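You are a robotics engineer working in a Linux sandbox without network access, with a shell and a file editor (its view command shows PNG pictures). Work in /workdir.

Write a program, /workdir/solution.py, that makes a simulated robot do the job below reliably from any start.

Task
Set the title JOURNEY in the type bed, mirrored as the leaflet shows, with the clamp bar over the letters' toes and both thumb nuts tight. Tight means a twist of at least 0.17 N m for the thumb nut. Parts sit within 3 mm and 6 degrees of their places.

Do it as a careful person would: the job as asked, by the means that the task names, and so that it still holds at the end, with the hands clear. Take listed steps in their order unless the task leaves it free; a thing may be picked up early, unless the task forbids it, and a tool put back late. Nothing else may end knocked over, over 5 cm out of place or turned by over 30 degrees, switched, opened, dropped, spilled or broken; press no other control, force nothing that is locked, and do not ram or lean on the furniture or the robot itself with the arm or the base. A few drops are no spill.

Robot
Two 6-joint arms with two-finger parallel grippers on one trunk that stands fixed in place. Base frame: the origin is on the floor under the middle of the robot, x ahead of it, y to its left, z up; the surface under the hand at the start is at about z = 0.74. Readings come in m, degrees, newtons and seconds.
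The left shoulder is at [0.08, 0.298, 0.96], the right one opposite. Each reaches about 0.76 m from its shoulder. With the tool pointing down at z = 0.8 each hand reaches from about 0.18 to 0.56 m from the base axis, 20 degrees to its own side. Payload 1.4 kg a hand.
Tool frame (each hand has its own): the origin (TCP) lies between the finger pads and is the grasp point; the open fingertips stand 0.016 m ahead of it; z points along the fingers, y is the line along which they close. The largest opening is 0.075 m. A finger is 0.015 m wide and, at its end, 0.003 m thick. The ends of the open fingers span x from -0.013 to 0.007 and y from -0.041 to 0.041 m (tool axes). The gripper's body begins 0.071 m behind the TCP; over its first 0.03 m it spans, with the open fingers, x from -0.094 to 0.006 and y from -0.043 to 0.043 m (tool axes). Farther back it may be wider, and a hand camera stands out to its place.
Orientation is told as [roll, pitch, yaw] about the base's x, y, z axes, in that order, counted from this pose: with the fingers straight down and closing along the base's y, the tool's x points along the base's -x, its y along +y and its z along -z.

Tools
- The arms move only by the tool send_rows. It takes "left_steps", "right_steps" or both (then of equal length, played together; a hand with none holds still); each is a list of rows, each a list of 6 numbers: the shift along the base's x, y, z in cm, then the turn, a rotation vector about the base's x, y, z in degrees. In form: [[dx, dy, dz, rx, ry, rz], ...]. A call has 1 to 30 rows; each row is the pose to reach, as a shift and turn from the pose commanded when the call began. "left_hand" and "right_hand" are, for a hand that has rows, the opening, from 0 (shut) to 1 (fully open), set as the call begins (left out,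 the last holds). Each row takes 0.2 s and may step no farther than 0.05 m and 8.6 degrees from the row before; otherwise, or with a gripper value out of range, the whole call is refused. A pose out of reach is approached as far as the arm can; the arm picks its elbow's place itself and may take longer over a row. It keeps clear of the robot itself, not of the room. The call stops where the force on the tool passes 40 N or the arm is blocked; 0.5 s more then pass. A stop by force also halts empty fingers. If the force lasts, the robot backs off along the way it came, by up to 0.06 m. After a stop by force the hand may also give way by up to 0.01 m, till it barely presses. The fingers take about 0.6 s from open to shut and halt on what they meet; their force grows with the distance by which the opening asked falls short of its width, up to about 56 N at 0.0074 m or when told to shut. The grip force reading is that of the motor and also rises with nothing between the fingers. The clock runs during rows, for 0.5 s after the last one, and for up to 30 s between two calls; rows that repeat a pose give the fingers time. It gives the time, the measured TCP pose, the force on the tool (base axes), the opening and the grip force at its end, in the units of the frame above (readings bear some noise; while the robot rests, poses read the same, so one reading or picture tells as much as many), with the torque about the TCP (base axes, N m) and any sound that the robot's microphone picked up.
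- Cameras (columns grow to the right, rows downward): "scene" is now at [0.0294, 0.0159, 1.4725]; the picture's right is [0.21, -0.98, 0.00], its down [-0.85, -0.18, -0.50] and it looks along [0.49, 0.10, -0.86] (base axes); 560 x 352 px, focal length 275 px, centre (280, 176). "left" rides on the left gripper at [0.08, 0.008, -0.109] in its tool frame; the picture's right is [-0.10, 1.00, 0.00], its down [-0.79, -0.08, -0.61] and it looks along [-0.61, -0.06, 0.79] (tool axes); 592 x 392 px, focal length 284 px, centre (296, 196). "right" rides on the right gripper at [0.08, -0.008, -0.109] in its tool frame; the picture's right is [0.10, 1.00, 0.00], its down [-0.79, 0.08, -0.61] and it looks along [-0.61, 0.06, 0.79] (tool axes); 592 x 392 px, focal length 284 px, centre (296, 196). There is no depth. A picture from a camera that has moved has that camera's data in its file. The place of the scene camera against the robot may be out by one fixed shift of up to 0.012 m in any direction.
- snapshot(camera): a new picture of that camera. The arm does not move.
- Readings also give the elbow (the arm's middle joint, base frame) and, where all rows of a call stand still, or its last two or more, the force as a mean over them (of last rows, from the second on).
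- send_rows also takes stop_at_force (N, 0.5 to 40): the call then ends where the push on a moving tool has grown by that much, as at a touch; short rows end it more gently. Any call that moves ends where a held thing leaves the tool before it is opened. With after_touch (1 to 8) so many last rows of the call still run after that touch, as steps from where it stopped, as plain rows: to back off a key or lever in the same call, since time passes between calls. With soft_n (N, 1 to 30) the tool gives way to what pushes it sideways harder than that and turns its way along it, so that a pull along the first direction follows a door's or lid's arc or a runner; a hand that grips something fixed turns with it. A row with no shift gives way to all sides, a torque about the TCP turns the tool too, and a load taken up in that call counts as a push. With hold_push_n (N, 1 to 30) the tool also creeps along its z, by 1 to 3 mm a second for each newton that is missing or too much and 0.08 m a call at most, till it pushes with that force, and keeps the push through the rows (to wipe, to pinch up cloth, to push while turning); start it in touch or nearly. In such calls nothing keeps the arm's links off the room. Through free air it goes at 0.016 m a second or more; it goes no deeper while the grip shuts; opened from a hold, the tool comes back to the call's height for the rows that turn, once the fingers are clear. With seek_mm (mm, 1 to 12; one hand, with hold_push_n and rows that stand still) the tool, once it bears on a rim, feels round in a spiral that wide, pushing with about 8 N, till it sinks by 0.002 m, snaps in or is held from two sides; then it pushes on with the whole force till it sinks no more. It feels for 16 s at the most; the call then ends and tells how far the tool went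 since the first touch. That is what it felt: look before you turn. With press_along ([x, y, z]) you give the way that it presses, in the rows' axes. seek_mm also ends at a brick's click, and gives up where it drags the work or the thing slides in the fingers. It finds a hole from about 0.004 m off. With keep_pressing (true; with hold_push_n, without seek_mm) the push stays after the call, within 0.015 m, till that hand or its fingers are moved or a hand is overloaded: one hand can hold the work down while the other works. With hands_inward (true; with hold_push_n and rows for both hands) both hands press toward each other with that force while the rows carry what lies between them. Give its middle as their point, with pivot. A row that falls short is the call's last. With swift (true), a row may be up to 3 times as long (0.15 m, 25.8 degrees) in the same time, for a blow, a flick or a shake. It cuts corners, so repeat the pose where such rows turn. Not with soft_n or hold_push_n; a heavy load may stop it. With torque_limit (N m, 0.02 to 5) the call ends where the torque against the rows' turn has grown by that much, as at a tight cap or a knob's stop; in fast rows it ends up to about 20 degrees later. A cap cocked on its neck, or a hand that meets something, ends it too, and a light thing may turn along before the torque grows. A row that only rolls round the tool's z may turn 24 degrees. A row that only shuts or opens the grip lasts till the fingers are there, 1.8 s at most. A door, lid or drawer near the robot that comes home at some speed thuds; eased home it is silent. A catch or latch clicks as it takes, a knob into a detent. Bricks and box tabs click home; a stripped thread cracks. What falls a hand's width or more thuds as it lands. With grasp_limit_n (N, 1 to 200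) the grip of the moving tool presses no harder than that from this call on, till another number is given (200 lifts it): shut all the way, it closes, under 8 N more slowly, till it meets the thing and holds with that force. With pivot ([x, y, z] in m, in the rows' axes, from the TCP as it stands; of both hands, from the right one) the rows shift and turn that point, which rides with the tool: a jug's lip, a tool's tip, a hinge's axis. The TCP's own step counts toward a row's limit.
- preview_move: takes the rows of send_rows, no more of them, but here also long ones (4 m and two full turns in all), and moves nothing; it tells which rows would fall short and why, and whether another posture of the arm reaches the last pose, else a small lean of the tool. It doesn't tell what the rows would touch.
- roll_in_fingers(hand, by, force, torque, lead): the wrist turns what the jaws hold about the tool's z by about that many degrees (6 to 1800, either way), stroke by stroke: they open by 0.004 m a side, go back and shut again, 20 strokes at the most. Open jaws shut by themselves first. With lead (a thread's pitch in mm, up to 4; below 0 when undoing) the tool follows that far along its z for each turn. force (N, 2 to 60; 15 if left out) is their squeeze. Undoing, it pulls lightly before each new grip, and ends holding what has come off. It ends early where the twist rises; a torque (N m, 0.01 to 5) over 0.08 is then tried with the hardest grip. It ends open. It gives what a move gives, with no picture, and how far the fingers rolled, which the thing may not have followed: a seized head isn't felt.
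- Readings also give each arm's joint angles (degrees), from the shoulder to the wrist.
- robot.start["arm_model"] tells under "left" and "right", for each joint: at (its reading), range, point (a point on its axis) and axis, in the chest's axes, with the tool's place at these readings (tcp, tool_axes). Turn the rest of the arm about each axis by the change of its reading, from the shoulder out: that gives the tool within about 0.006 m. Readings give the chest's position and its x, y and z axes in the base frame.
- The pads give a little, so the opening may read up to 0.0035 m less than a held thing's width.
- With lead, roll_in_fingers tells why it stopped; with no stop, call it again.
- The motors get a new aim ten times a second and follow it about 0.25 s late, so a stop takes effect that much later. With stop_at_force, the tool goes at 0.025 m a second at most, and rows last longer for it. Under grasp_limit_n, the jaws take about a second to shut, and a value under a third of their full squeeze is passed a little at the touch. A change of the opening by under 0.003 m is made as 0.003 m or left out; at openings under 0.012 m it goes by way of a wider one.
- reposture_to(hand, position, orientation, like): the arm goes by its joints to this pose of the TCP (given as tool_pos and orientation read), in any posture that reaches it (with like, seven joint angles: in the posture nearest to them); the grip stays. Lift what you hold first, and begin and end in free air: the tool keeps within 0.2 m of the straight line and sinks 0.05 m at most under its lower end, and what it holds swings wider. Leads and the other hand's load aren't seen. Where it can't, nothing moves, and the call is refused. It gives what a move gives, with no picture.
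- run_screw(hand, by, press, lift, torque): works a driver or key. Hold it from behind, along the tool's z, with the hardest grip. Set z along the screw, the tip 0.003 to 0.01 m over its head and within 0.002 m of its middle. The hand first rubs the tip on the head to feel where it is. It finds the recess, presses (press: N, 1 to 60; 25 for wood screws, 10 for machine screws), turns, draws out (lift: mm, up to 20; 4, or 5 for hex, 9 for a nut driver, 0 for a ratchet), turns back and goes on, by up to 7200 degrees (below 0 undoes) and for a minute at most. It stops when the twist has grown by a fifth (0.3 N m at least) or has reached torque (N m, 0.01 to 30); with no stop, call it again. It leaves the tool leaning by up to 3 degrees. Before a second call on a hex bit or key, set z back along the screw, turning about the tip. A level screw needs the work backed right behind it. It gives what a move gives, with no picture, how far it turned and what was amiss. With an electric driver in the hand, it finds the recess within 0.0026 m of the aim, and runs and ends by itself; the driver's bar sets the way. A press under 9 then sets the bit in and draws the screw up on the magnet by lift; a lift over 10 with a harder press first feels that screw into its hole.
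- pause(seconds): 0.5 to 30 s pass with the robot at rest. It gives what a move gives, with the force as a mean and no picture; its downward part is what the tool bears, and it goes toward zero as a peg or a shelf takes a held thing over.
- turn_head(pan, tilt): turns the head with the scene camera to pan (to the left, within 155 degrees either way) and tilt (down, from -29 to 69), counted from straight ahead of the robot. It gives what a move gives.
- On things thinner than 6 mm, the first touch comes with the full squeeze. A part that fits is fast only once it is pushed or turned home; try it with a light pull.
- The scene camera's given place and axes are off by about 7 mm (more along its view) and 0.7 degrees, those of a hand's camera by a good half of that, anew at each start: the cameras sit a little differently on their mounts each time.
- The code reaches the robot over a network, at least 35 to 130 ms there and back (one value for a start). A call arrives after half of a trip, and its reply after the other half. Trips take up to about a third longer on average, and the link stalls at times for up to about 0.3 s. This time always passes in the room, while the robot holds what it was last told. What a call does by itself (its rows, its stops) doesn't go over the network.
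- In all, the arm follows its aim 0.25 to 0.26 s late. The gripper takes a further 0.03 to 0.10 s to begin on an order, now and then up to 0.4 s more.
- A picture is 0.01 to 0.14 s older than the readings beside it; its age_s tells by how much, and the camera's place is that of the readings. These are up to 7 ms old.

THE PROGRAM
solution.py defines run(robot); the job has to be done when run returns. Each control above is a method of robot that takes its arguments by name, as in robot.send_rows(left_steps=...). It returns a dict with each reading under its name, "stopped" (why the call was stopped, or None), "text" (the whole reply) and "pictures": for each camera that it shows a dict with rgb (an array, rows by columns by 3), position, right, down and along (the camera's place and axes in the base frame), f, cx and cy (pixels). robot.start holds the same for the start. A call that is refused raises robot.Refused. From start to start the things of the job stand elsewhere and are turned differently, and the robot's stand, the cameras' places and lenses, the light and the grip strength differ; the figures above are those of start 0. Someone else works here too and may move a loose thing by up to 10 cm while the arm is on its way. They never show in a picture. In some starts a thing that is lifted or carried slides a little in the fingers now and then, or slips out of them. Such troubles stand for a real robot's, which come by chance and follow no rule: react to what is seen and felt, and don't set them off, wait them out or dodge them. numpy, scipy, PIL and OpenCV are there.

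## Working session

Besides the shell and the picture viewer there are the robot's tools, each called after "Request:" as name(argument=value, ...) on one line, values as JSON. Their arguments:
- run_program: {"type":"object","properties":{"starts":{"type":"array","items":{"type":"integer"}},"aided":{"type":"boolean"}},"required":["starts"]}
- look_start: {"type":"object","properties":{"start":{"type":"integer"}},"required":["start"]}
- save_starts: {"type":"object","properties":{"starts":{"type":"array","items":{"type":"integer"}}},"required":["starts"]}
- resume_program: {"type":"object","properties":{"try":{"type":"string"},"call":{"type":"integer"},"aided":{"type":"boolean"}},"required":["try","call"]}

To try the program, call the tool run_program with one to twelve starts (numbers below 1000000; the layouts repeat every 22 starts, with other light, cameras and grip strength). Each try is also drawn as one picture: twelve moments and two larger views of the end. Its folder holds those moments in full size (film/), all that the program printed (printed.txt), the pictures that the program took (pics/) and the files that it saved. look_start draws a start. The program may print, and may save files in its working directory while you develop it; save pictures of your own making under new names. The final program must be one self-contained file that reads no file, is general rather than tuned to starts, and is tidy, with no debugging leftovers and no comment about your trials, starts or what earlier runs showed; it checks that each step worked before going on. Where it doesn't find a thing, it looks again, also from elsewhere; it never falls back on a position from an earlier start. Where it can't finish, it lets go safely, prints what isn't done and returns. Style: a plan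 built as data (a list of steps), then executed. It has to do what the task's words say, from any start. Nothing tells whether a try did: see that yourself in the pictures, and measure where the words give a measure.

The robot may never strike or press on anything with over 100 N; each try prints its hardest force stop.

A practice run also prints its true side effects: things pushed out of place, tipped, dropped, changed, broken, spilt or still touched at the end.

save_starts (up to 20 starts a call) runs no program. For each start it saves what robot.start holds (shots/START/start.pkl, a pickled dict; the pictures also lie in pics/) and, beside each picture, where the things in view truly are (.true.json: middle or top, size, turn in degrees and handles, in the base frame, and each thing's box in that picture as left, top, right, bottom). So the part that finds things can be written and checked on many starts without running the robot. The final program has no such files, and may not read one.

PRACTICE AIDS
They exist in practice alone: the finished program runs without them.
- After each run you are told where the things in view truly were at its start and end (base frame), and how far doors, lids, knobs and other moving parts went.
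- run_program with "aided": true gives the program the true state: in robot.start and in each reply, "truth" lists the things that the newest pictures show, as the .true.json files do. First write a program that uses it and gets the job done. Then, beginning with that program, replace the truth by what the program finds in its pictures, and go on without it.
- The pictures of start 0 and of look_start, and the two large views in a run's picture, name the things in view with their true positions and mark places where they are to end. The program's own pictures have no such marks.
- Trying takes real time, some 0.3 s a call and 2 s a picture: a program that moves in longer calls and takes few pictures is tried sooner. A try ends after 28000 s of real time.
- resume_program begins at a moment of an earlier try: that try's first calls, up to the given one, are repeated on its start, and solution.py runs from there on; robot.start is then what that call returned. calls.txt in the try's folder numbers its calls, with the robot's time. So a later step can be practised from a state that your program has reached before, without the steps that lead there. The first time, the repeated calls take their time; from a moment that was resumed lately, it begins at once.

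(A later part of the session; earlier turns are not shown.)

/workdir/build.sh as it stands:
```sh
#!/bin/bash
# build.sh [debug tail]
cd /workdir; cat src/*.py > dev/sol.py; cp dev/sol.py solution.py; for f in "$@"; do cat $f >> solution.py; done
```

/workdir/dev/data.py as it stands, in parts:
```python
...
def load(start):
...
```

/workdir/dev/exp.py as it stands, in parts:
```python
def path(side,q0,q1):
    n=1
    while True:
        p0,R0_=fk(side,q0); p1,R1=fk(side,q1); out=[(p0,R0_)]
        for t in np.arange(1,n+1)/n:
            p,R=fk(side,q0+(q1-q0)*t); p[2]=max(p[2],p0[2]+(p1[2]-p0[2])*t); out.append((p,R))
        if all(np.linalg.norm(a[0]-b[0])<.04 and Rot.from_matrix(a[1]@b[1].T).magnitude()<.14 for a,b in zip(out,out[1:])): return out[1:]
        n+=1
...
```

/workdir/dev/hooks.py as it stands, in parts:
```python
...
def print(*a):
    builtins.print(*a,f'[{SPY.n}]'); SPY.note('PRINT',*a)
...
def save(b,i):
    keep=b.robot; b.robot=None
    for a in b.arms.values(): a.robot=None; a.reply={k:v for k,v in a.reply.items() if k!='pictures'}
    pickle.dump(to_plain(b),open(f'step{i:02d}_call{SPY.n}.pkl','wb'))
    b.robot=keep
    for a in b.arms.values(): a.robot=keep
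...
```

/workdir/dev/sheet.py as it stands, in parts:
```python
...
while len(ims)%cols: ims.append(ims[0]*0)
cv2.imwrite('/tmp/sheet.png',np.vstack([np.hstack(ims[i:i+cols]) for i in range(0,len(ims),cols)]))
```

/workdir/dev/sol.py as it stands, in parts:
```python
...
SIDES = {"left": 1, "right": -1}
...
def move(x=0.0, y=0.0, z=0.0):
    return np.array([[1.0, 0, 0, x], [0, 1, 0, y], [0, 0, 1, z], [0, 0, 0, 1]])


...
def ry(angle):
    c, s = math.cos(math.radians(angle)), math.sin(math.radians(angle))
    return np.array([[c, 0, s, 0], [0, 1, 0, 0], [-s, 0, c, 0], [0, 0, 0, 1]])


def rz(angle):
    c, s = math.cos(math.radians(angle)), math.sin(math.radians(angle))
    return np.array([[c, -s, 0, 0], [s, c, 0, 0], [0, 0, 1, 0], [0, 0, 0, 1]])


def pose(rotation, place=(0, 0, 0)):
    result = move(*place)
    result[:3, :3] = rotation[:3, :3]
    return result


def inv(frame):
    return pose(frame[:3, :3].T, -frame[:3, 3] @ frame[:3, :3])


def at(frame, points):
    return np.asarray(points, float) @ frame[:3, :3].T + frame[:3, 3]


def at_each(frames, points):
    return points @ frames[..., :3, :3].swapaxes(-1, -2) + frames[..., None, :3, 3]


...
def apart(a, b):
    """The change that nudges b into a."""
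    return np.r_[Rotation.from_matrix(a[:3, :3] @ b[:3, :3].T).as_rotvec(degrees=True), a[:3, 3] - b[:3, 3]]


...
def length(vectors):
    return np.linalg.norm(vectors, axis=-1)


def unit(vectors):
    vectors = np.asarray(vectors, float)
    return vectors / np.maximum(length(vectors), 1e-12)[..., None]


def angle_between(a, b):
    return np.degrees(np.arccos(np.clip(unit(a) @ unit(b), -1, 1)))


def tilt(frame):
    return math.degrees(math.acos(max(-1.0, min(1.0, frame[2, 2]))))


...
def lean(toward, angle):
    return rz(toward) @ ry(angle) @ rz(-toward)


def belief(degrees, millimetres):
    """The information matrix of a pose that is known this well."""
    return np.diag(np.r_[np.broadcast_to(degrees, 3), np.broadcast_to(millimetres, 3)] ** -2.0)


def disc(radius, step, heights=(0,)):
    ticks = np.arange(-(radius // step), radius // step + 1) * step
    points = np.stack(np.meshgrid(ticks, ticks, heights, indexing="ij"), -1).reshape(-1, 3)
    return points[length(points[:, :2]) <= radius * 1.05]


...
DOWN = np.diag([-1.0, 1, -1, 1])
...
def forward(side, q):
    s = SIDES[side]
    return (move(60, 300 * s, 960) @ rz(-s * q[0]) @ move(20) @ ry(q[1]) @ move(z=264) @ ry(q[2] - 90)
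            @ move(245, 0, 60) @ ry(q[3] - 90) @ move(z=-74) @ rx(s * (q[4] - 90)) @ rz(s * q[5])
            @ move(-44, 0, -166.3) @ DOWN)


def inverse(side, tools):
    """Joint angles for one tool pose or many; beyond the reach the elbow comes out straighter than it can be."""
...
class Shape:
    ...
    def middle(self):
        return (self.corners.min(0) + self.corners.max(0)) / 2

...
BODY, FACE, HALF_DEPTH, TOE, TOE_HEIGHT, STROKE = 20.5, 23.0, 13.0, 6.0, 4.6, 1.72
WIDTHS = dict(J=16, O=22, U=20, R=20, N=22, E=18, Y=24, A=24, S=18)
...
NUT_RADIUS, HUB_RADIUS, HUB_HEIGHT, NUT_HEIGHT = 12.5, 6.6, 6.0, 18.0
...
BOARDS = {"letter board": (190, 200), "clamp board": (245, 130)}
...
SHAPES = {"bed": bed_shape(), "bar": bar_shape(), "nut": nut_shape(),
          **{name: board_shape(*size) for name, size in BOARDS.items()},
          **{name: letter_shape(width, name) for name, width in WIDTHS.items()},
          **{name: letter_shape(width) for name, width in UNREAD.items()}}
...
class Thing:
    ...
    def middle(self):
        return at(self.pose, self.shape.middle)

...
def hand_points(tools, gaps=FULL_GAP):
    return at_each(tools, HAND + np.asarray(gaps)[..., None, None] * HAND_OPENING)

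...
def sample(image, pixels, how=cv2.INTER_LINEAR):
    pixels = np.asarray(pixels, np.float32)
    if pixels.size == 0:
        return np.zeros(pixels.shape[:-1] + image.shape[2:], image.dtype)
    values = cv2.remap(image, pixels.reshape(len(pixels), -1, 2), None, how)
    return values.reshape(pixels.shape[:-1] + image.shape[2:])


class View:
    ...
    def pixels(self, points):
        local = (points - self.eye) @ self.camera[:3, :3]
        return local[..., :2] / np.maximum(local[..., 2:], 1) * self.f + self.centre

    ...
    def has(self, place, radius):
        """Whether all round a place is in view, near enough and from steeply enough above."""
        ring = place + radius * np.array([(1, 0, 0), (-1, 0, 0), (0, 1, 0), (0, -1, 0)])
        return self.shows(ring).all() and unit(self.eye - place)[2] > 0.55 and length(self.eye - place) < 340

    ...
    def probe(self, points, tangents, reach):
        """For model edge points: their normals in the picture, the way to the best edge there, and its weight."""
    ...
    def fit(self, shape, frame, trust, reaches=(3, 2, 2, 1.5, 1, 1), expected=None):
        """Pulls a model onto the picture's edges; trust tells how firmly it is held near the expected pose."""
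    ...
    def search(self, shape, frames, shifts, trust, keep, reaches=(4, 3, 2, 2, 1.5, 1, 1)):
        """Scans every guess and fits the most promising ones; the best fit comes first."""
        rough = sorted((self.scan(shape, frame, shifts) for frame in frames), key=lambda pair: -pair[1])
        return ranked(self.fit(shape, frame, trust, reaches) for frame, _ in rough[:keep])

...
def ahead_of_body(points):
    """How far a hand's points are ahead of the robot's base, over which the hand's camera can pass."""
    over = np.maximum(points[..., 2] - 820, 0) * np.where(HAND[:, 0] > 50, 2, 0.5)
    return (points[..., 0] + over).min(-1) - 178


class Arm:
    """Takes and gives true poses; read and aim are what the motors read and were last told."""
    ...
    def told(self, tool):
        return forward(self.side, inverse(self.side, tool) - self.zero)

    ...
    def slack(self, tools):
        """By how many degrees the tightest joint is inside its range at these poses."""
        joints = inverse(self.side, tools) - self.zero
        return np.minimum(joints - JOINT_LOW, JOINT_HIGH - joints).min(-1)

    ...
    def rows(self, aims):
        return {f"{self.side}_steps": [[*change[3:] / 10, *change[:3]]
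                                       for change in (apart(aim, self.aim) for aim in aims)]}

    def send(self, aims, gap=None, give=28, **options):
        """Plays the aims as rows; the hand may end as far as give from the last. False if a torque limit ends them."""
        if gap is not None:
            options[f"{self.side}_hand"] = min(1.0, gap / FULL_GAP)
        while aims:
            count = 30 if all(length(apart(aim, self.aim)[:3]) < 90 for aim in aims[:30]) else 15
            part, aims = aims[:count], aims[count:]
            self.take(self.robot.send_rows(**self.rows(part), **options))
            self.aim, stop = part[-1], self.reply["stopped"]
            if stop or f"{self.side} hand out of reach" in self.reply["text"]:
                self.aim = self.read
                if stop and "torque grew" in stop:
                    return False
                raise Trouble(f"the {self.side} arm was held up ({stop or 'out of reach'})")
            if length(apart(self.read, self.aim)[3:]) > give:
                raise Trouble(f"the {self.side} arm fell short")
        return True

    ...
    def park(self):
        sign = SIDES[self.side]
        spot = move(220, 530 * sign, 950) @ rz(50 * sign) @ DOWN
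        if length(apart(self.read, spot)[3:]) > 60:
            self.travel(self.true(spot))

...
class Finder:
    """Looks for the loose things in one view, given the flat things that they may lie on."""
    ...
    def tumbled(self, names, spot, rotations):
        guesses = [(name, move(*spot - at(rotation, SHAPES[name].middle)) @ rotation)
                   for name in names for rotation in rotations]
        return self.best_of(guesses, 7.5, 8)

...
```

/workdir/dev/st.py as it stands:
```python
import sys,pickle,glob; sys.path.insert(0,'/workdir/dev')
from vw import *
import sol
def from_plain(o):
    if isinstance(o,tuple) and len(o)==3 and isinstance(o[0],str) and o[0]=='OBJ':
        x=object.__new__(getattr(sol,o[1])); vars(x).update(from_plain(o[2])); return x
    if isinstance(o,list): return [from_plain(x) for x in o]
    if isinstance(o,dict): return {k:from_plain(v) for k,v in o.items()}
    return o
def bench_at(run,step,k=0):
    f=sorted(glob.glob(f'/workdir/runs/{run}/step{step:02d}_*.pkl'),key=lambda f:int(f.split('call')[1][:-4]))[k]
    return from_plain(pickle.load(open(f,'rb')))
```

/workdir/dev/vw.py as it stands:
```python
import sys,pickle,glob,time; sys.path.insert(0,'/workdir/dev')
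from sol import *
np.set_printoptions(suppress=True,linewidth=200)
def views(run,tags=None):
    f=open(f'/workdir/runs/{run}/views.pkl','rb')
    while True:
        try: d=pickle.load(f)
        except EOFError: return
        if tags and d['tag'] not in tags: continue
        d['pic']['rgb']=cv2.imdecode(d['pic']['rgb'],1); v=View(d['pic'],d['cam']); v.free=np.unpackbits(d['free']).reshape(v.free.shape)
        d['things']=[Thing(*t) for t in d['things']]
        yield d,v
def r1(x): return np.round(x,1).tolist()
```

```bash
cd /workdir && for r in 025_start70 025_start71 025_start72 022_start44; do echo $r; awk '/STEP 1[135]/{f=1} /STEP 1[246]/{f=0} f' runs/$r/trace.txt | grep "STEP\|held \[\|caught\|PRINT" | sed -E 's/ +# //; s/held \[[^,]*, [^,]*, [^,]*, /[/; s/ lag \[[^,]*, [^,]*, [^,]*,/ lag/' | tr '\n' ' ' | sed 's/STEP/\nSTEP/g; s/caught False/F\n   /g' | cut -c1-330 | head -12; echo; done
```

```text
025_start70

STEP 11 lay the clamp bar [0.0, -14.5, 30.9] lag -0.3, 0.7, 0.5] [0.6, -13.9, 20.1] lag -0.6, 0.4, 0.3] [0.7, -14.0, 17.0] lag -0.6, 0.4, -6.6] 
STEP 13 put on the first nut [100.4, -13.1, 35.9] lag -1.4, -0.3, -3.9] [101.4, -14.0, 30.8] lag 0.5, 1.2, -5.4] [103.3, -13.2, 31.0] lag 9.0, 3.6, 1.1] [100.9, -14.7, 31.4] lag -9.4, -2.4, 0.3] [102.6, -13.7, 31.0] lag -0.3, 1.0, 0.8] caught True 
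STEP 15 put on the second nut [-102.5, -13.5, 38.3] lag 0.3, -1.3, -8.0] [-101.8, -14.2, 37.8] lag 0.6, 0.9, -10.0] [-102.6, -4.7, 38.5] lag 1.6, -0.4, 0.3] [-99.8, -10.7, 34.0] lag -13.9, -0.8, 4.6] [-100.1, -12.3, 39.3] lag -2.0, 1.2, -0.5] F
    [-102.2, -14.0, 38.3] lag 0.3, -0.1, -8.5] [-100.8, -15.1, 33.8] lag 0.7, 1.5, -5.9] [-99.7, -13.9, 34.1] lag 9.0, 2.8, 0.9] [-102.0, -16.9, 34.3] lag -8.4, -2.7, 0.3] [-100.4, -14.9, 34.0] lag -0.1, 0.4, 0.8] caught True 

025_start71

STEP 11 lay the clamp bar [-0.3, -13.8, 30.6] lag -0.9, 0.7, 0.1] [-0.4, -14.3, 19.0] lag -0.4, 0.0, 1.2] [-0.3, -15.2, 17.2] lag -1.1, -0.2, -6.0] 
STEP 13 put on the first nut PRINT Trying to put on the first nut: the right arm was held up (stopped in row 5 (right hand): the held thing left the tool; the commanded pose is now the measured one). 
STEP 13 put on the first nut [101.8, -15.0, 31.7] lag -0.6, -0.1, -1.9] [102.1, -15.2, 30.0] lag -0.1, -0.3, -8.8] [102.7, -13.7, 30.7] lag -8.6, -2.1, 0.3] [100.5, -16.0, 30.3] lag 9.2, 3.2, 0.7] [102.4, -14.9, 30.8] lag 0.3, -0.2, 0.2] caught True 
STEP 15 put on the second nut [-101.4, -14.2, 30.3] lag -0.5, -0.5, -2.6] [-99.7, -15.4, 28.4] lag -0.7, -1.8, -8.6] [-100.1, -5.7, 28.7] lag -1.4, 0.1, 0.7] [-99.0, -27.0, 29.8] lag -0.4, -0.9, -0.3] [-100.8, -15.5, 27.6] lag -0.5, 1.0, 1.8] F
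    [-101.0, -14.8, 32.4] lag -1.0, -0.0, -1.5] [-98.2, -16.5, 29.8] lag -1.0, -2.8, -7.9] [-98.4, -5.6, 30.1] lag -0.3, 0.2, 0.6] [-97.4, -28.2, 31.8] lag -0.5, -0.9, -0.9] [-98.3, -17.6, 30.2] lag -1.2, -0.1, 0.6] F
    [-101.6, -15.3, 31.0] lag -0.9, -1.0, -2.3] [-97.6, -16.4, 28.7] lag -0.2, -3.9, -8.3] [-97.9, -6.0, 29.1] lag -0.8, 0.3, 0.6] [-97.0, -27.6, 30.3] lag -0.1, -0.6, -0.5] [-98.6, -16.8, 29.5] lag -0.8, 0.9, 0.3] F
    [-101.1, -14.7, 30.8] lag -1.0, -0.1, -2.3] [-97.6, -15.6, 28.3] lag -0.1, -3.4, -8.0] [-97.8, -5.1, 28.7] lag -0.7, 0.2, 0.6] [-97.3, -26.8, 29.8] lag -0.1, -0.3, -0.4] [-98.5, -16.1, 28.6] lag -0.8, 0.9, 0.8] F
    PRINT Trying to put on the second nut: the nut doesn't go onto the studs. 
STEP 15 put on the second nut [-99.6, -16.6, 31.5] lag -1.2, 0.1, -1.0] [-97.5, -18.4, 28.4] lag -1.4, -2.3, -7.4] [-101.6, -14.7, 31.0] lag -0.3, 0.3, -1.4] [-100.0, -14.8, 27.4] lag 0.2, -1.5, -6.8] PRINT Trying to put on the second nut: not in place: second nut. 
STEP 15 put on the second nut PRINT Trying to put on the second nut: the nut is not to be seen. 
STEP 15 put on the second nut PRINT Trying to put on the second nut: the nut is not to be seen. 

025_start72

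STEP 11 lay the clamp bar [-0.9, -13.3, 35.3] lag -0.3, 1.1, -3.6] [-1.0, -13.4, 32.2] lag 0.1, 0.1, -7.4] [0.4, -10.9, 32.9] lag 7.7, 2.0, 0.4] [-1.2, -17.2, 31.0] lag -6.5, -0.6, 2.0] [1.6, -13.6, 29.6] lag 0.2, 2.3, 3.6] F
    [-1.7, -13.3, 36.4] lag -0.9, 0.3, -2.0] [-1.7, -13.1, 34.1] lag -0.2, 0.2, -8.2] [-0.5, -11.4, 34.7] lag 8.5, 1.8, 0.5] [-1.8, -17.0, 29.1] lag -6.6, -0.5, 5.9] [-0.0, -13.5, 31.5] lag 0.5, 1.5, 3.6] caught True [0.2, -12.9, 17.5] lag -0.3, 1.7, -3.9] 
STEP 13 put on the first nut [100.7, -12.0, 37.0] lag -1.0, -0.7, -5.3] [100.5, -11.9, 36.7] lag -0.0, -0.1, -10.2] [100.9, -3.3, 36.2] lag 2.3, 0.8, 1.5] [100.8, -7.4, 34.7] lag -14.4, -0.6, 2.7] [101.3, -6.5, 37.5] lag -4.9, 0.4, 0.1] caught True PRINT Trying to put on the first nut: not in place: first nut. 
STEP 13 put on the first nut PRINT Trying to put on the first nut: the right hand can't get at the nut. 
STEP 13 put on the first nut PRINT Trying to put on the first nut: the right hand can't get at the nut. 
STEP 13 put on the first nut PRINT Trying to put on the first nut: the right hand can't get at the nut. 
STEP 13 put on the first nut PRINT Trying to put on the first nut: the right hand can't get at the nut. 
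STEP 13 put on the first nut PRINT Trying to put on the first nut: the right hand can't get at the nut. PRINT Not done: put on the first nut; tighten the first nut; put on the second nut; tighten the second nut; check the whole; take the hands away 

022_start44

STEP 11 lay the clamp bar [-0.4, -13.3, 35.9] lag -0.8, -0.1, -2.4] [0.3, -13.9, 26.3] lag -0.6, 0.7, 1.3] [-0.4, -13.2, 16.5] lag -1.0, -0.3, -5.3] 
STEP 13 put on the first nut [100.5, -12.3, 35.6] lag -0.9, 0.5, -1.3] [102.2, -11.9, 34.1] lag -2.0, 1.9, -5.8] [101.4, -15.6, 46.1] lag 1.6, 2.6, 4.4] [101.5, -13.9, 33.3] lag -0.1, -1.0, -1.9] [101.0, -13.6, 28.9] lag -0.4, -1.3, -3.6] 
STEP 15 put on the second nut [-101.4, -15.1, 33.6] lag -0.4, -0.4, -3.9] [-101.8, -15.4, 33.0] lag 0.1, -0.6, -9.4] [-101.0, -16.9, 41.0] lag 1.2, 0.6, 4.8] [-101.8, -14.8, 38.2] lag -0.4, -0.5, -9.1] [-102.0, -14.8, 38.0] lag -0.5, -0.5, -15.0] [-102.2, -14.3, 46.3] lag -0.7, -0.8, -1.2] [-101.3, -14.2, 33.1] lag -1.4, 0.4, -2
STEP 15 put on the second nut [-102.1, -13.4, 38.0] lag -0.1, -0.2, -6.3] [-103.0, -13.5, 37.7] lag 0.3, -0.9, -12.0] [-101.1, -15.7, 45.1] lag 1.4, 1.6, 2.9] [-102.0, -13.7, 38.2] lag -0.9, -1.0, -7.7] [-102.1, -13.7, 37.6] lag -1.1, -0.9, -13.1] [-101.9, -15.2, 47.2] lag 0.2, -0.2, -0.6] [-101.4, -13.6, 38.7] lag -1.2, -0.2, -
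STEP 15 put on the second nut [-101.4, -14.4, 34.1] lag 0.7, 1.0, -4.8] [-101.7, -14.5, 33.0] lag 0.9, 0.8, -9.7] [-102.3, -13.3, 43.0] lag 0.1, -0.2, 2.3] [-101.4, -14.2, 38.7] lag -0.4, 2.2, -5.1] [-102.5, -15.4, 33.4] lag 1.1, 1.8, -5.9] [-101.9, -15.5, 43.3] lag 0.9, 2.4, 6.3] [-100.7, -14.2, 32.9] lag -0.3, 0.8, -1.4] [-101
STEP 15 put on the second nut [-101.2, -13.9, 33.1] lag -1.5, 0.4, -4.1] [-101.5, -14.6, 31.8] lag -0.8, 0.3, -8.7] 
```

```bash
cd /workdir && cat > dev/probe.py <<'E'

import pickle
def run(robot):
    rng=np.random.default_rng(1); out=[]
    arm=Arm(robot,'left'); Arm(robot,'right').park()
    n=0
    while len(out)<700:
        tool=move(rng.uniform(200,400),rng.uniform(-150,330),rng.uniform(752,830))@lean(rng.uniform(0,360),rng.uniform(0,55))@rz(rng.uniform(0,360))@DOWN
        a=ahead_of_body(hand_points(tool,36))
        if arm.slack(tool)<3 or not -40<a<45 or hand_points(tool,36)[:,2].min()<742: continue
        hi=move(110,0,40)@tool
        if arm.slack(hi)<2: continue
        qs=np.linspace(inverse('left',arm.read),inverse('left',hi),6)[1:]
        r=robot.preview_move(**arm.rows([forward('left',q) for q in qs]+[tool]))
        out.append((tool,r['text']))
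        if n<4: print(r['text'][:300])
        n+=1
    pickle.dump(out,open('probe.pkl','wb'))
E
./build.sh dev/probe.py
```

```text
(no output)
```

Request:
run_program(starts=[73])

```text
start 73: the program ran to its end; ended at 112 s after 701 calls; force stops 0; side effects: none; picture: runs/026_start73/film.png
truly, at the start (base frame, m): type bed middle [0.54, 0.009, 0.758], turned 172.0 degrees; wood letter middle [0.547, 0.19, 0.76], turned -92.0 degrees; wood letter middle [0.461, 0.236, 0.76], turned -166.0 degrees; wood letter middle [0.641, 0.261, 0.76], turned 85.0 degrees; wood letter middle [0.54, 0.08, 0.75], turned 86.0 degrees; wood letter middle [0.399, 0.169, 0.752], turned 136.0 degrees; wood letter middle [0.642, 0.129, 0.76], turned -140.0 degrees; wood letter middle [0.641, 0.193, 0.76], turned 122.0 degrees; clamp bar middle [0.558, -0.235, 0.763], turned -74.0 degrees; thumb nut middle [0.442, -0.305, 0.749], turned -99.0 degrees; thumb nut middle [0.461, -0.395, 0.749], turned 3.0 degrees; clamp board middle [0.521, -0.298, 0.744], turned -77.0 degrees; spare letter middle [0.483, 0.13, 0.76], turned -96.0 degrees; spare letter middle [0.547, 0.25, 0.76], turned -87.0 degrees
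truly, at the end (base frame, m): type bed middle [0.54, 0.009, 0.758], turned 172.0 degrees; wood letter middle [0.547, 0.19, 0.76], turned -92.0 degrees; wood letter middle [0.461, 0.236, 0.76], turned -166.0 degrees; wood letter middle [0.641, 0.261, 0.76], turned 85.0 degrees; wood letter middle [0.54, 0.08, 0.75], turned 86.0 degrees; wood letter middle [0.399, 0.169, 0.752], turned 136.0 degrees; wood letter middle [0.642, 0.129, 0.76], turned -140.0 degrees; wood letter middle [0.641, 0.193, 0.76], turned 122.0 degrees; clamp bar middle [0.558, -0.235, 0.763], turned -74.0 degrees; thumb nut middle [0.442, -0.305, 0.749], turned -99.0 degrees; thumb nut middle [0.461, -0.395, 0.749], turned 3.0 degrees; clamp board middle [0.521, -0.298, 0.744], turned -77.0 degrees; spare letter middle [0.547, 0.25, 0.76], turned -87.0 degrees
every row is in reach
every row is in reach
every row is in reach
left hand would fall short: row 6 (row 6: the arm would meet the robot's body; short by 0.013 m and 0.0 degrees; no clear posture reaches the last pose from here; it does with the tool turned by [-15.0, -1.0, -1.0] degrees about the base axes)
```

```bash
cd /workdir && ./build.sh && cat > /tmp/pb.py <<'E'
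import sys,re; sys.path.insert(0,'/workdir/dev')
from vw import *
D=pickle.load(open('/workdir/runs/026_start73/probe.pkl','rb'))
import collections
print(collections.Counter(re.sub(r'[-0-9.]+','#',t)[:90] for _,t in D).most_common(8))
rows=[]
for tool,t in D:
    m=re.search(r"row 6: the arm would meet the robot's body; short by ([0-9.]+) m",t)
    ok=t.startswith('every')
    if ok or (m and 'row 5' not in t): rows.append((tool,0 if ok else float(m.group(1))*1000))
T=np.array([r[0] for r in rows]); S=np.array([r[1] for r in rows]); A=ahead_of_body(hand_points(T,36))
print(len(S),(S>0).sum())
for lo in range(-40,45,10):
    m=(A>=lo)&(A<lo+10); print(lo,m.sum(),(S[m]>0).sum(), np.round(np.sort(S[m&(S>0)])[[0,-1]]) if (S[m]>0).any() else '')
bad=(S>0)&(A>0)
for tool,s,a in zip(T[bad],S[bad],A[bad]): print(r1(tool[:3,3]),'z',np.round(tool[:3,2],2),'x',np.round(tool[:3,0],2),round(a),round(s))
pickle.dump((T,S),open('/tmp/pb.pkl','wb'))
E
python3 /tmp/pb.py | head -60
```

```text
[('every row is in reach', 535), ("left hand would fall short: row # (row #: the arm would meet the robot's body; short by # ", 165)]
700 165
-40 34 31 [ 8. 48.]
-30 28 27 [ 5. 44.]
-20 46 32 [ 5. 31.]
-10 68 43 [ 3. 28.]
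0 117 28 [ 3. 18.]
10 115 4 [4. 8.]
20 113 0 
30 109 0 
40 70 0 
[216.8, 0.1, 771.9] z [ 0.01  0.34 -0.94] x [-0.85 -0.49 -0.18] 3 6
[269.5, -110.3, 802.7] z [ 0.35 -0.38 -0.86] x [-0.74  0.46 -0.5 ] 10 7
[230.3, -136.3, 819.6] z [ 0.23 -0.42 -0.88] x [-0.18  0.87 -0.46] 14 8
[230.3, -100.8, 779.9] z [-0.01 -0.06 -1.  ] x [ 0.09  0.99 -0.07] 9 5
[216.8, 70.7, 795.3] z [ 0.03  0.01 -1.  ] x [-0.15  0.99  0.01] 5 14
[226.2, 41.1, 800.4] z [ 0.13 -0.22 -0.97] x [-0.21  0.95 -0.24] 9 11
[213.0, 57.7, 810.3] z [-0.28 -0.08 -0.96] x [ 0.46  0.87 -0.2 ] 2 7
[225.1, 158.3, 801.4] z [-0.2  -0.37 -0.91] x [ 0.5   0.76 -0.42] 5 6
[241.8, -43.9, 793.1] z [ 0.4   0.31 -0.86] x [-0.45  0.88  0.11] 4 4
[245.5, -111.4, 826.3] z [ 0.33 -0.23 -0.92] x [ 0.29  0.95 -0.13] 7 9
[213.4, -41.4, 784.6] z [ 0.03  0.09 -1.  ] x [-0.61  0.79  0.05] 0 8
[231.8, 41.4, 780.2] z [-0.19 -0.16 -0.97] x [ 0.43  0.87 -0.23] 1 13
[222.1, 41.4, 807.0] z [ 0.06 -0.55 -0.83] x [-0.06  0.83 -0.56] 9 10
[243.2, 156.5, 809.3] z [-0.13  0.42 -0.9 ] x [0.37 0.86 0.35] 3 6
[203.9, 97.6, 821.4] z [-0.   -0.03 -1.  ] x [-0.54  0.84 -0.03] 3 8
[263.4, -19.2, 829.8] z [ 0.26 -0.7  -0.66] x [-0.69  0.35 -0.63] 6 5
[209.7, 3.9, 795.1] z [ 0.06 -0.09 -0.99] x [-0.55  0.83 -0.11] 0 18
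[223.1, 157.7, 819.1] z [ 0.19 -0.13 -0.97] x [-0.2   0.97 -0.17] 12 8
[240.6, -71.5, 806.4] z [ 0.38 -0.04 -0.93] x [-0.31  0.94 -0.16] 11 4
[242.0, 26.5, 772.1] z [ 0.07  0.06 -1.  ] x [0.14 0.99 0.07] 2 3
[217.4, 34.0, 790.6] z [ 0.03 -0.27 -0.96] x [-0.27  0.92 -0.27] 3 13
[221.6, 16.6, 805.7] z [ 0.27 -0.33 -0.91] x [-0.64  0.65 -0.42] 2 8
[235.4, 108.7, 819.6] z [ 0.4   0.09 -0.91] x [-0.23  0.97 -0.01] 10 11
[223.2, 127.0, 798.0] z [ 0.15 -0.19 -0.97] x [-0.52  0.82 -0.24] 9 6
[218.0, 79.5, 782.2] z [ 0.06  0.18 -0.98] x [-0.51 -0.84 -0.18] 2 6
[210.5, 82.5, 826.7] z [-0.05 -0.45 -0.89] x [ 0.27  0.85 -0.45] 9 9
[237.1, 50.2, 811.5] z [ 0.5  -0.1  -0.86] x [-0.36  0.88 -0.3 ] 2 13
[218.9, -14.3, 774.5] z [-0.48 -0.59 -0.65] x [ 0.59  0.33 -0.74] 5 10
[281.6, 71.2, 800.2] z [ 0.36  0.35 -0.86] x [-0.88 -0.17 -0.44] 18 8
[258.2, 111.7, 780.8] z [-0.15  0.09 -0.98] x [ 0.69  0.73 -0.04] 2 8
[222.0, 131.1, 807.0] z [ 0.11  0.07 -0.99] x [-0.15  0.99  0.05] 10 11
[210.8, 22.2, 803.5] z [-0.02 -0.09 -1.  ] x [-0.67 -0.74  0.09] 9 4
```

```bash
cd /workdir && cat > /tmp/pb2.py <<'E'
import sys,re; sys.path.insert(0,'/workdir/dev')
from vw import *
T,S=pickle.load(open('/tmp/pb.pkl','rb'))
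def model(p):
    x0,x1,y,z0,z1,h,k,cx,cy,cz=p
    P=np.array([(x,yy,z) for x in (x0,x1) for yy in (-y,y) for z in (z0,z1)]+[(0,0,16),(0,20,16),(0,-20,16),(cx,cy,cz),(cx,-cy,cz)])
    W=at_each(T,P); kk=np.r_[[k]*11,2,2]
    return (W[...,0]+np.maximum(W[...,2]-h,0)*kk).min(-1)
def loss(p):
    a=model(p[:-1])-p[-1]
    return np.r_[np.where(S>0,np.maximum(a+2,0),np.maximum(-a+2,0)),(p-p0)*w]
p0=np.array([-96,7,50,-52,-100,820,.5,100,29,-100,185.]); w=np.array([.02]*6+[1]+[.02]*4)
r=optimize.least_squares(loss,p0,loss='soft_l1'); print(r.x.round(1))
a=model(r.x[:-1])-r.x[-1]; print('worst miss',np.sort(a[S>0])[-5:].round(1),'false',np.sort(a[S==0])[[0,5,10,20,40]].round(1))
A=ahead_of_body(hand_points(T,75)); print('75 gap',np.sort(A[S>0])[-8:].round(1),np.sort(A[S==0])[[0,5,10,20,40,80]].round(1))
b=bench_at=None
E
python3 /tmp/pb2.py; cat > /tmp/z.py <<'E'
import sys; sys.path.insert(0,'/workdir/dev')
from st import *
for s in (67,70,71,72,73,74):
    b=bench_at(f'025_start{s}',2)
    for a in b.arms.values():
        t=move(300,150*SIDES[a.side],770)@DOWN
        print(s,a.side,r1(a.zero),r1(apart(a.told(t),t)))
E
python3 /tmp/z.py
```

```text
[ -77.9   -3.4   47.5  -61.5  -68.4  852.8    0.6   86.1   -0.7 -120.6  179.9]
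worst miss [3.3 4.5 4.6 7.2 9.2] false [-29.2 -10.5  -2.3   1.4   4.3]
75 gap [-5.2 -5.1 -2.8 -2.2  3.   6.4  9.8 18.2] [-39.4 -18.7 -16.4 -14.1  -9.4  -6.3]
67 left [0.7, -0.0, -0.7, -3.8, -0.3, -0.8] [2.4, 3.8, 1.5, -16.2, 12.9, 1.3]
67 right [-1.0, -0.4, -0.1, -1.6, 2.2, 4.1] [1.0, 2.9, 5.1, -13.6, 2.5, 0.2]
70 left [-1.5, -0.1, 0.4, 1.7, -3.0, 0.9] [1.7, -3.2, -2.3, 8.8, -3.0, -1.4]
70 right [-0.5, -0.0, 0.5, 1.5, -0.0, -0.5] [0.9, -1.8, 0.1, 7.5, 7.4, 0.3]
71 left [1.6, -0.4, 0.1, -2.0, 2.0, -3.5] [-0.6, 3.1, 5.2, -6.4, 3.0, 0.7]
71 right [-0.3, -0.3, -0.0, 0.8, 1.8, 2.8] [1.8, 0.4, 3.1, -1.2, 4.5, -1.3]
72 left [-1.6, 0.1, 0.7, 3.5, -0.4, -1.6] [-1.8, -4.0, 0.1, 14.3, -16.7, 0.5]
72 right [0.7, -0.1, 0.3, 1.4, 0.1, 2.3] [0.8, -1.4, 1.6, 8.8, -0.8, -0.5]
73 left [-0.6, -0.0, -0.1, 1.5, 1.7, -0.8] [-2.2, -0.5, 0.2, 1.4, -10.1, -0.4]
73 right [0.2, -0.4, 0.3, -1.0, -1.5, 0.3] [-1.8, 0.2, 0.1, -0.2, -6.5, -0.8]
74 left [-1.5, -0.1, 0.5, 2.9, -1.1, -0.4] [-0.6, -3.4, -1.1, 11.0, -11.3, -1.2]
74 right [0.7, -0.3, 0.5, 1.1, 1.4, 1.6] [1.8, -0.5, 0.8, 6.1, 2.3, -0.5]
```

```bash
cd /workdir && grep -c "left the tool" runs/0{15,18,25}_*/trace.txt; for f in runs/0{15,18,25}_*/trace.txt; do grep -H -B3 "^[0-9].*left the tool" $f | grep "load\|left the tool" | sed -E 's/runs.//; s/.trace.txt//; s/send_rows//; s/; the commanded.*//' | cut -c1-210; done; grep -h "sit in the fingers\|shut to" runs/0{15,18,25}_*/printed.txt
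```

```text
runs/015_start44/trace.txt:0
runs/015_start52/trace.txt:0
runs/018_start44/trace.txt:0
runs/018_start45/trace.txt:0
runs/018_start46/trace.txt:0
runs/018_start47/trace.txt:0
runs/025_start67/trace.txt:0
runs/025_start70/trace.txt:0
runs/025_start71/trace.txt:2
runs/025_start72/trace.txt:4
runs/025_start73/trace.txt:0
runs/025_start74/trace.txt:0
025_start71-   # load nut 0.88 change [0.1, 0.1, -0.0, -1.3, 0.2, -1.6] gap 24.1 z 787.5 [0.446, -0.383, 0.789]
025_start71:403  17r[-11.18, 44.38, 1.6, -0.13, 1.41, 3.69] [0.4616, -0.3166, 0.8172] [1.0, 0.2, -0.1] 0.0 stopped in row 5 (right hand): the held thing left the tool
025_start72:108  4r[0.0, 0.0, 3.6, 0.0, 0.0, 0.0] [0.2926, 0.2849, 0.7945] [0.8, 0.1, -0.4] 0.0113 stopped in row 4 (left hand): the held thing left the tool
025_start72-   # load letter 20 wide 0.9 change [0.0, 0.5, -0.0, 0.7, 0.1, -1.9] gap 31.3 z 777.7 [0.615, 0.178, 0.778]
025_start72:246  15r[-18.74, -9.67, 1.95, -6.68, 2.1, 73.12] [0.5863, 0.1602, 0.8297] [0.4, -0.2, 0.4] 0.0 stopped in row 4 (left hand): the held thing left the tool
```

```bash
cd /workdir && cat > /tmp/nv.py <<'E'
import sys; sys.path.insert(0,'/workdir/dev')
from vw import *
ims=[]
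for s in (67,70,71,72,73,74):
    k=0
    for d,v in views(f'025_start{s}',['look','load']):
        for t in d['things']:
            if t.name=='nut' and v.has(t.middle,5) and (k<6 or s==71 and d['n']>400 and k<16):
                u=v.pixels(t.middle).round().astype(int); r=int(24*v.f/length(t.middle-v.eye))
                im=cv2.getRectSubPix(d['pic']['rgb'],(2*r,2*r),tuple(map(float,u)))
                im=cv2.resize((255*(im/255.)**.7).astype(np.uint8),(170,170),interpolation=cv2.INTER_CUBIC)[...,::-1].copy()
                cv2.putText(im,f"{s}:{d['n']} {t.score:.2f} z{t.middle[2]:.0f} t{tilt(t.pose):.0f}",(2,12),0,.38,(255,255,255),1); ims.append(im); k+=1
while len(ims)%9: ims.append(ims[0]*0)
cv2.imwrite('/tmp/sheet.png',np.vstack([np.hstack(ims[i:i+9]) for i in range(0,len(ims),9)]))
E
python3 /tmp/nv.py
```

```text
(no output)
```

View /tmp/sheet.png

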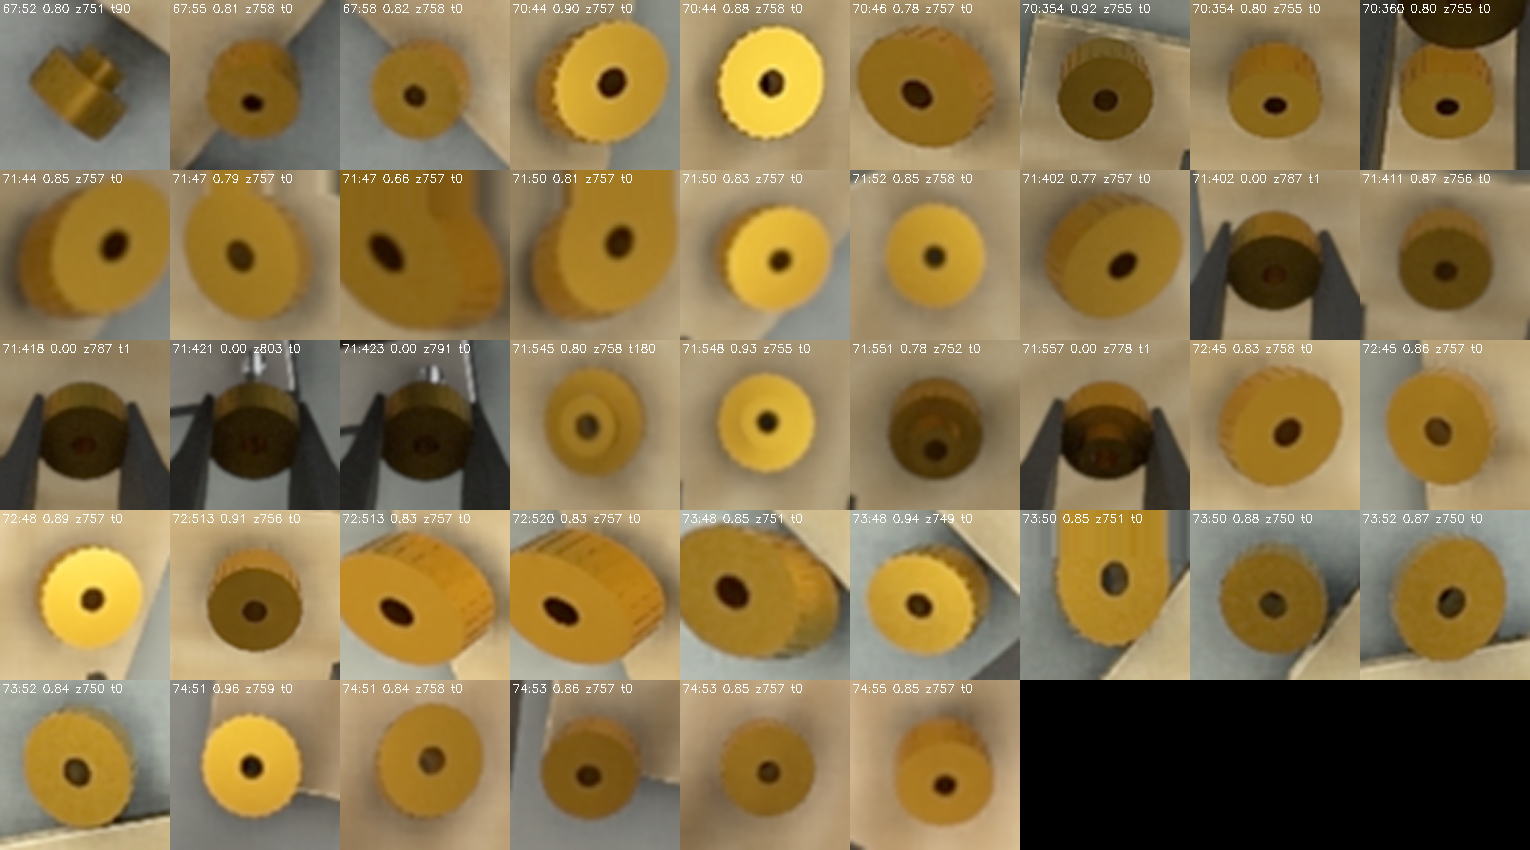

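```bash
cd /workdir && cat > /tmp/nv2.py <<'E'
import sys; sys.path.insert(0,'/workdir/dev')
from vw import *
G=disc(5.6,0.8); INK=np.clip(3.5-length(G),0,1)
def hole(v,P):
    e=at(inv(P),v.eye); z=NUT_HEIGHT if e[2]>9 else 0
    if abs(unit(e-(0,0,z))[2])<.3: return np.nan
    c=sample(v.colour,v.pixels(at(P,G+(0,0,z)))); return np.corrcoef(INK,c[:,2]-1.5*c[:,0])[0,1]
for s in (67,70,71,72,73):
    k=0
    for d,v in views(f'025_start{s}',['look']):
        flat=[t for t in d['things'] if t.name=='bed' or t.name in BOARDS]
        for t in d['things']:
            if t.name=='nut' and v.has(t.middle,14) and (k<3 or s==71 and d['n']>400):
                k+=1; F=Finder(v,flat,None); o=[]
                for R in (move(),ry(180)):
                    b=F.tumbled(['nut'],t.middle,[R])[0]; o.append(f'{b.score:.2f} ev{b.evidence:4.0f} z{b.middle[2]:.1f} hole {hole(v,b.pose):.2f}')
                print(s,d['n'],'ang',round(angle_between(v.eye-t.middle,(0,0,1))),'d',round(length(v.eye-t.middle)),' | '.join(o))
E
python3 /tmp/nv2.py
```

```text
67 52 ang 8 d 231 0.44 ev   6 z749.8 hole -0.55 | 0.45 ev   9 z750.2 hole -0.52
67 55 ang 37 d 260 0.81 ev  54 z758.1 hole 0.95 | 0.62 ev  33 z761.2 hole -0.05
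67 58 ang 24 d 233 0.82 ev  63 z758.1 hole 0.96 | 0.57 ev  30 z761.6 hole 0.38
70 44 ang 25 d 247 0.90 ev  92 z757.1 hole 0.96 | 0.60 ev  46 z760.8 hole 0.30
70 44 ang 12 d 228 0.86 ev  68 z758.0 hole 0.97 | 0.53 ev  28 z761.8 hole 0.78
70 46 ang 28 d 240 0.78 ev  75 z757.0 hole 0.96 | 0.53 ev  31 z760.5 hole 0.16
71 44 ang 32 d 266 0.85 ev  90 z756.7 hole 0.96 | 0.60 ev  50 z760.6 hole 0.04
71 50 ang 23 d 237 0.85 ev  69 z757.2 hole 0.95 | 0.56 ev  32 z760.7 hole 0.42
71 52 ang 2 d 222 0.85 ev  59 z757.7 hole 0.94 | 0.52 ev  25 z760.9 hole 0.94
71 411 ang 27 d 193 0.87 ev  89 z755.9 hole 0.96 | 0.60 ev  46 z760.6 hole 0.19
71 545 ang 11 d 217 0.72 ev  49 z754.1 hole 0.76 | 0.80 ev  85 z758.2 hole 0.96
71 548 ang 4 d 199 0.92 ev  74 z754.9 hole 0.94 | 0.73 ev  68 z759.4 hole 0.96
71 551 ang 26 d 199 0.77 ev  71 z751.7 hole 0.27 | 0.80 ev  92 z755.9 hole 0.96
71 631 ang 25 d 199 0.70 ev  57 z744.0 hole 0.24 | 0.75 ev  79 z748.3 hole 0.96
71 686 ang 8 d 205 0.78 ev  56 z770.0 hole 0.93 | 0.39 ev  -2 z768.7 hole 0.93
71 689 ang 51 d 314 0.85 ev  68 z767.4 hole 0.90 | 0.61 ev  35 z766.7 hole -0.27
71 710 ang 8 d 206 0.78 ev  54 z770.0 hole 0.93 | 0.35 ev -11 z767.2 hole 0.94
71 713 ang 51 d 313 0.85 ev  68 z766.8 hole 0.90 | 0.64 ev  41 z767.2 hole -0.29
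71 738 ang 9 d 206 0.81 ev  60 z770.5 hole 0.93 | 0.37 ev  -7 z768.1 hole 0.93
71 741 ang 50 d 314 0.86 ev  70 z766.9 hole 0.90 | 0.64 ev  42 z767.5 hole -0.28
71 762 ang 8 d 206 0.79 ev  56 z769.9 hole 0.93 | 0.36 ev  -9 z767.8 hole 0.93
71 765 ang 50 d 314 0.87 ev  71 z767.0 hole 0.90 | 0.62 ev  38 z767.6 hole -0.28
71 787 ang 8 d 207 0.80 ev  58 z770.1 hole 0.93 | 0.38 ev  -4 z768.4 hole 0.91
71 790 ang 51 d 314 0.86 ev  70 z766.8 hole 0.90 | 0.64 ev  40 z767.1 hole -0.28
71 811 ang 8 d 206 0.78 ev  55 z770.8 hole 0.93 | 0.36 ev  -8 z768.4 hole 0.92
71 814 ang 51 d 314 0.87 ev  71 z767.1 hole 0.90 | 0.63 ev  40 z767.4 hole -0.28
71 839 ang 8 d 207 0.78 ev  55 z770.0 hole 0.94 | 0.39 ev  -2 z767.7 hole 0.93
71 842 ang 51 d 315 0.87 ev  71 z767.2 hole 0.91 | 0.62 ev  38 z767.0 hole -0.27
71 863 ang 8 d 208 0.82 ev  59 z770.2 hole 0.94 | 0.38 ev  -3 z768.2 hole 0.93
71 866 ang 50 d 315 0.86 ev  70 z767.2 hole 0.90 | 0.62 ev  38 z767.3 hole -0.28
72 45 ang 24 d 239 0.83 ev  79 z757.4 hole 0.97 | 0.57 ev  38 z761.5 hole 0.32
72 45 ang 15 d 226 0.86 ev  80 z756.8 hole 0.96 | 0.57 ev  39 z760.8 hole 0.66
72 48 ang 17 d 229 0.88 ev  70 z757.2 hole 0.97 | 0.57 ev  33 z760.7 hole 0.67
73 48 ang 35 d 278 0.85 ev  92 z750.5 hole 0.97 | 0.60 ev  49 z753.8 hole -0.01
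73 48 ang 28 d 260 0.94 ev  85 z749.1 hole 0.95 | 0.68 ev  53 z752.4 hole 0.25
73 50 ang 16 d 228 0.88 ev  76 z749.9 hole 0.96 | 0.60 ev  41 z753.6 hole 0.62
```

```bash
cd /workdir && grep -h "# part" runs/025_start*/trace.txt | sed -E 's/.*part //; s/(first|second) //; s/[][,]//g' | awk '{k=$1; n[k]++; z[k]+=$7; y[k]+=$6; s[k]=s[k]" "$8} END{for(k in n) print k,n[k],"y",y[k]/n[k],"z",z[k]/n[k],s[k]}' | cut -c1-230
cat > /tmp/gl.py <<'E'
import sys; sys.path.insert(0,'/workdir/dev')
from vw import *
import glob,collections
acc=collections.defaultdict(list); res=collections.defaultdict(list)
g=np.insert(np.moveaxis(np.mgrid[15:-15:-0.1,-15:15:0.1],0,-1)[...,::-1],2,FACE,-1)
for run in sorted(glob.glob('/workdir/runs/025_start*')):
    for d,v in views(run.split('/')[-1],['look']):
        for t in d['things']:
            if t.name in WIDTHS and t.score>.85 and tilt(t.pose)<3 and v.has(t.middle,20) and length(v.eye-t.middle)<240 and 12<angle_between(v.eye-t.middle,(0,0,1))<40:
                f=v.fit(SHAPES[f'letter {WIDTHS[t.name]} wide'],t.pose,belief((.3,.3,4),(8,8,6)),(1.5,1,1,1))
                if f.score<.7: continue
                res[t.name].append(inv(f.pose)[:3,:3]@(t.pose[:3,3]-f.pose[:3,3]))
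                c=sample(v.colour,v.pixels(at(f.pose,g)))[...,0]; acc[t.name].append(c/np.percentile(c[50:250,80:220],85))
ims=[]
for n in WIDTHS:
    print(n,len(res[n]),r1(np.median(res[n],0)))
    m=np.median(acc[n],0); np.save(f'/tmp/face_{n}.npy',m); im=cv2.cvtColor(np.clip(m*210,0,255).astype(np.uint8),cv2.COLOR_GRAY2BGR)
    for p in SHAPES[n].glyph.points: cv2.circle(im,(round((p[0]+15)*10),round((15-p[1])*10)),2,(0,0,255),-1)
    cv2.rectangle(im,(150-WIDTHS[n]*5,20),(150+WIDTHS[n]*5,280),(0,255,0)); ims.append(im)
ims.append(ims[0]*0)
cv2.imwrite('/tmp/sheet.png',np.vstack([np.hstack(ims[:5]),np.hstack(ims[5:])]))
E
OMP_NUM_THREADS=1 python3 /tmp/gl.py
```

```text
N 10 y 0.29 z -0.23  0.91 0.77 0.8 0.77 0.89 0.81 0.78 0.9 0.78 0.78
O 13 y 0.507692 z 1.64615  0.81 0.91 0.79 0.79 0.8 0.92 0.69 0.67 0.93 0.78 0.83 0.91 0.87
nut 17 y -0.317647 z 2.42353  0.87 0.91 0.92 0.85 0.91 0.92 0.91 0.95 0.83 0.84 0.86 0.42 0.42 0.35 0.33 0.26 0.29
E 12 y 0.475 z 1.075  0.83 0.89 0.75 0.71 0.73 0.89 0.74 0.75 0.94 0.75 0.7 0.85
R 13 y 0.638462 z 0.384615  0.88 0.88 0.82 0.83 0.8 0.94 0.8 0.8 0.88 0.85 0.83 0.91 0.83
U 13 y 0.315385 z 1.50769  0.76 0.87 0.83 0.83 0.84 0.92 0.72 0.72 0.88 0.84 0.78 0.85 0.55
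J 13 y 0.6 z 0.446154  0.76 0.91 0.8 0.83 0.84 0.88 0.73 0.72 0.93 0.77 0.88 0.83 0.83
Y 13 y 0.561538 z 0.684615  0.94 0.93 0.86 0.84 0.82 0.91 0.82 0.79 0.89 0.86 0.85 0.79 0.91
bar 7 y -0.0285714 z 0.571429  0.91 0.88 0.89 0.86 0.86 0.94 0.9
J 8 [-0.0, -0.0, 0.7]
O 7 [0.0, 0.0, 0.0]
U 9 [0.0, -0.0, 0.3]
R 8 [0.0, 0.0, 0.7]
N 12 [-0.2, 0.0, -0.3]
E 4 [-0.2, -0.0, 1.4]
Y 9 [-0.0, 0.0, 0.1]
A 4 [-0.0, -0.1, 0.2]
S 2 [-0.1, -0.1, 0.5]
```

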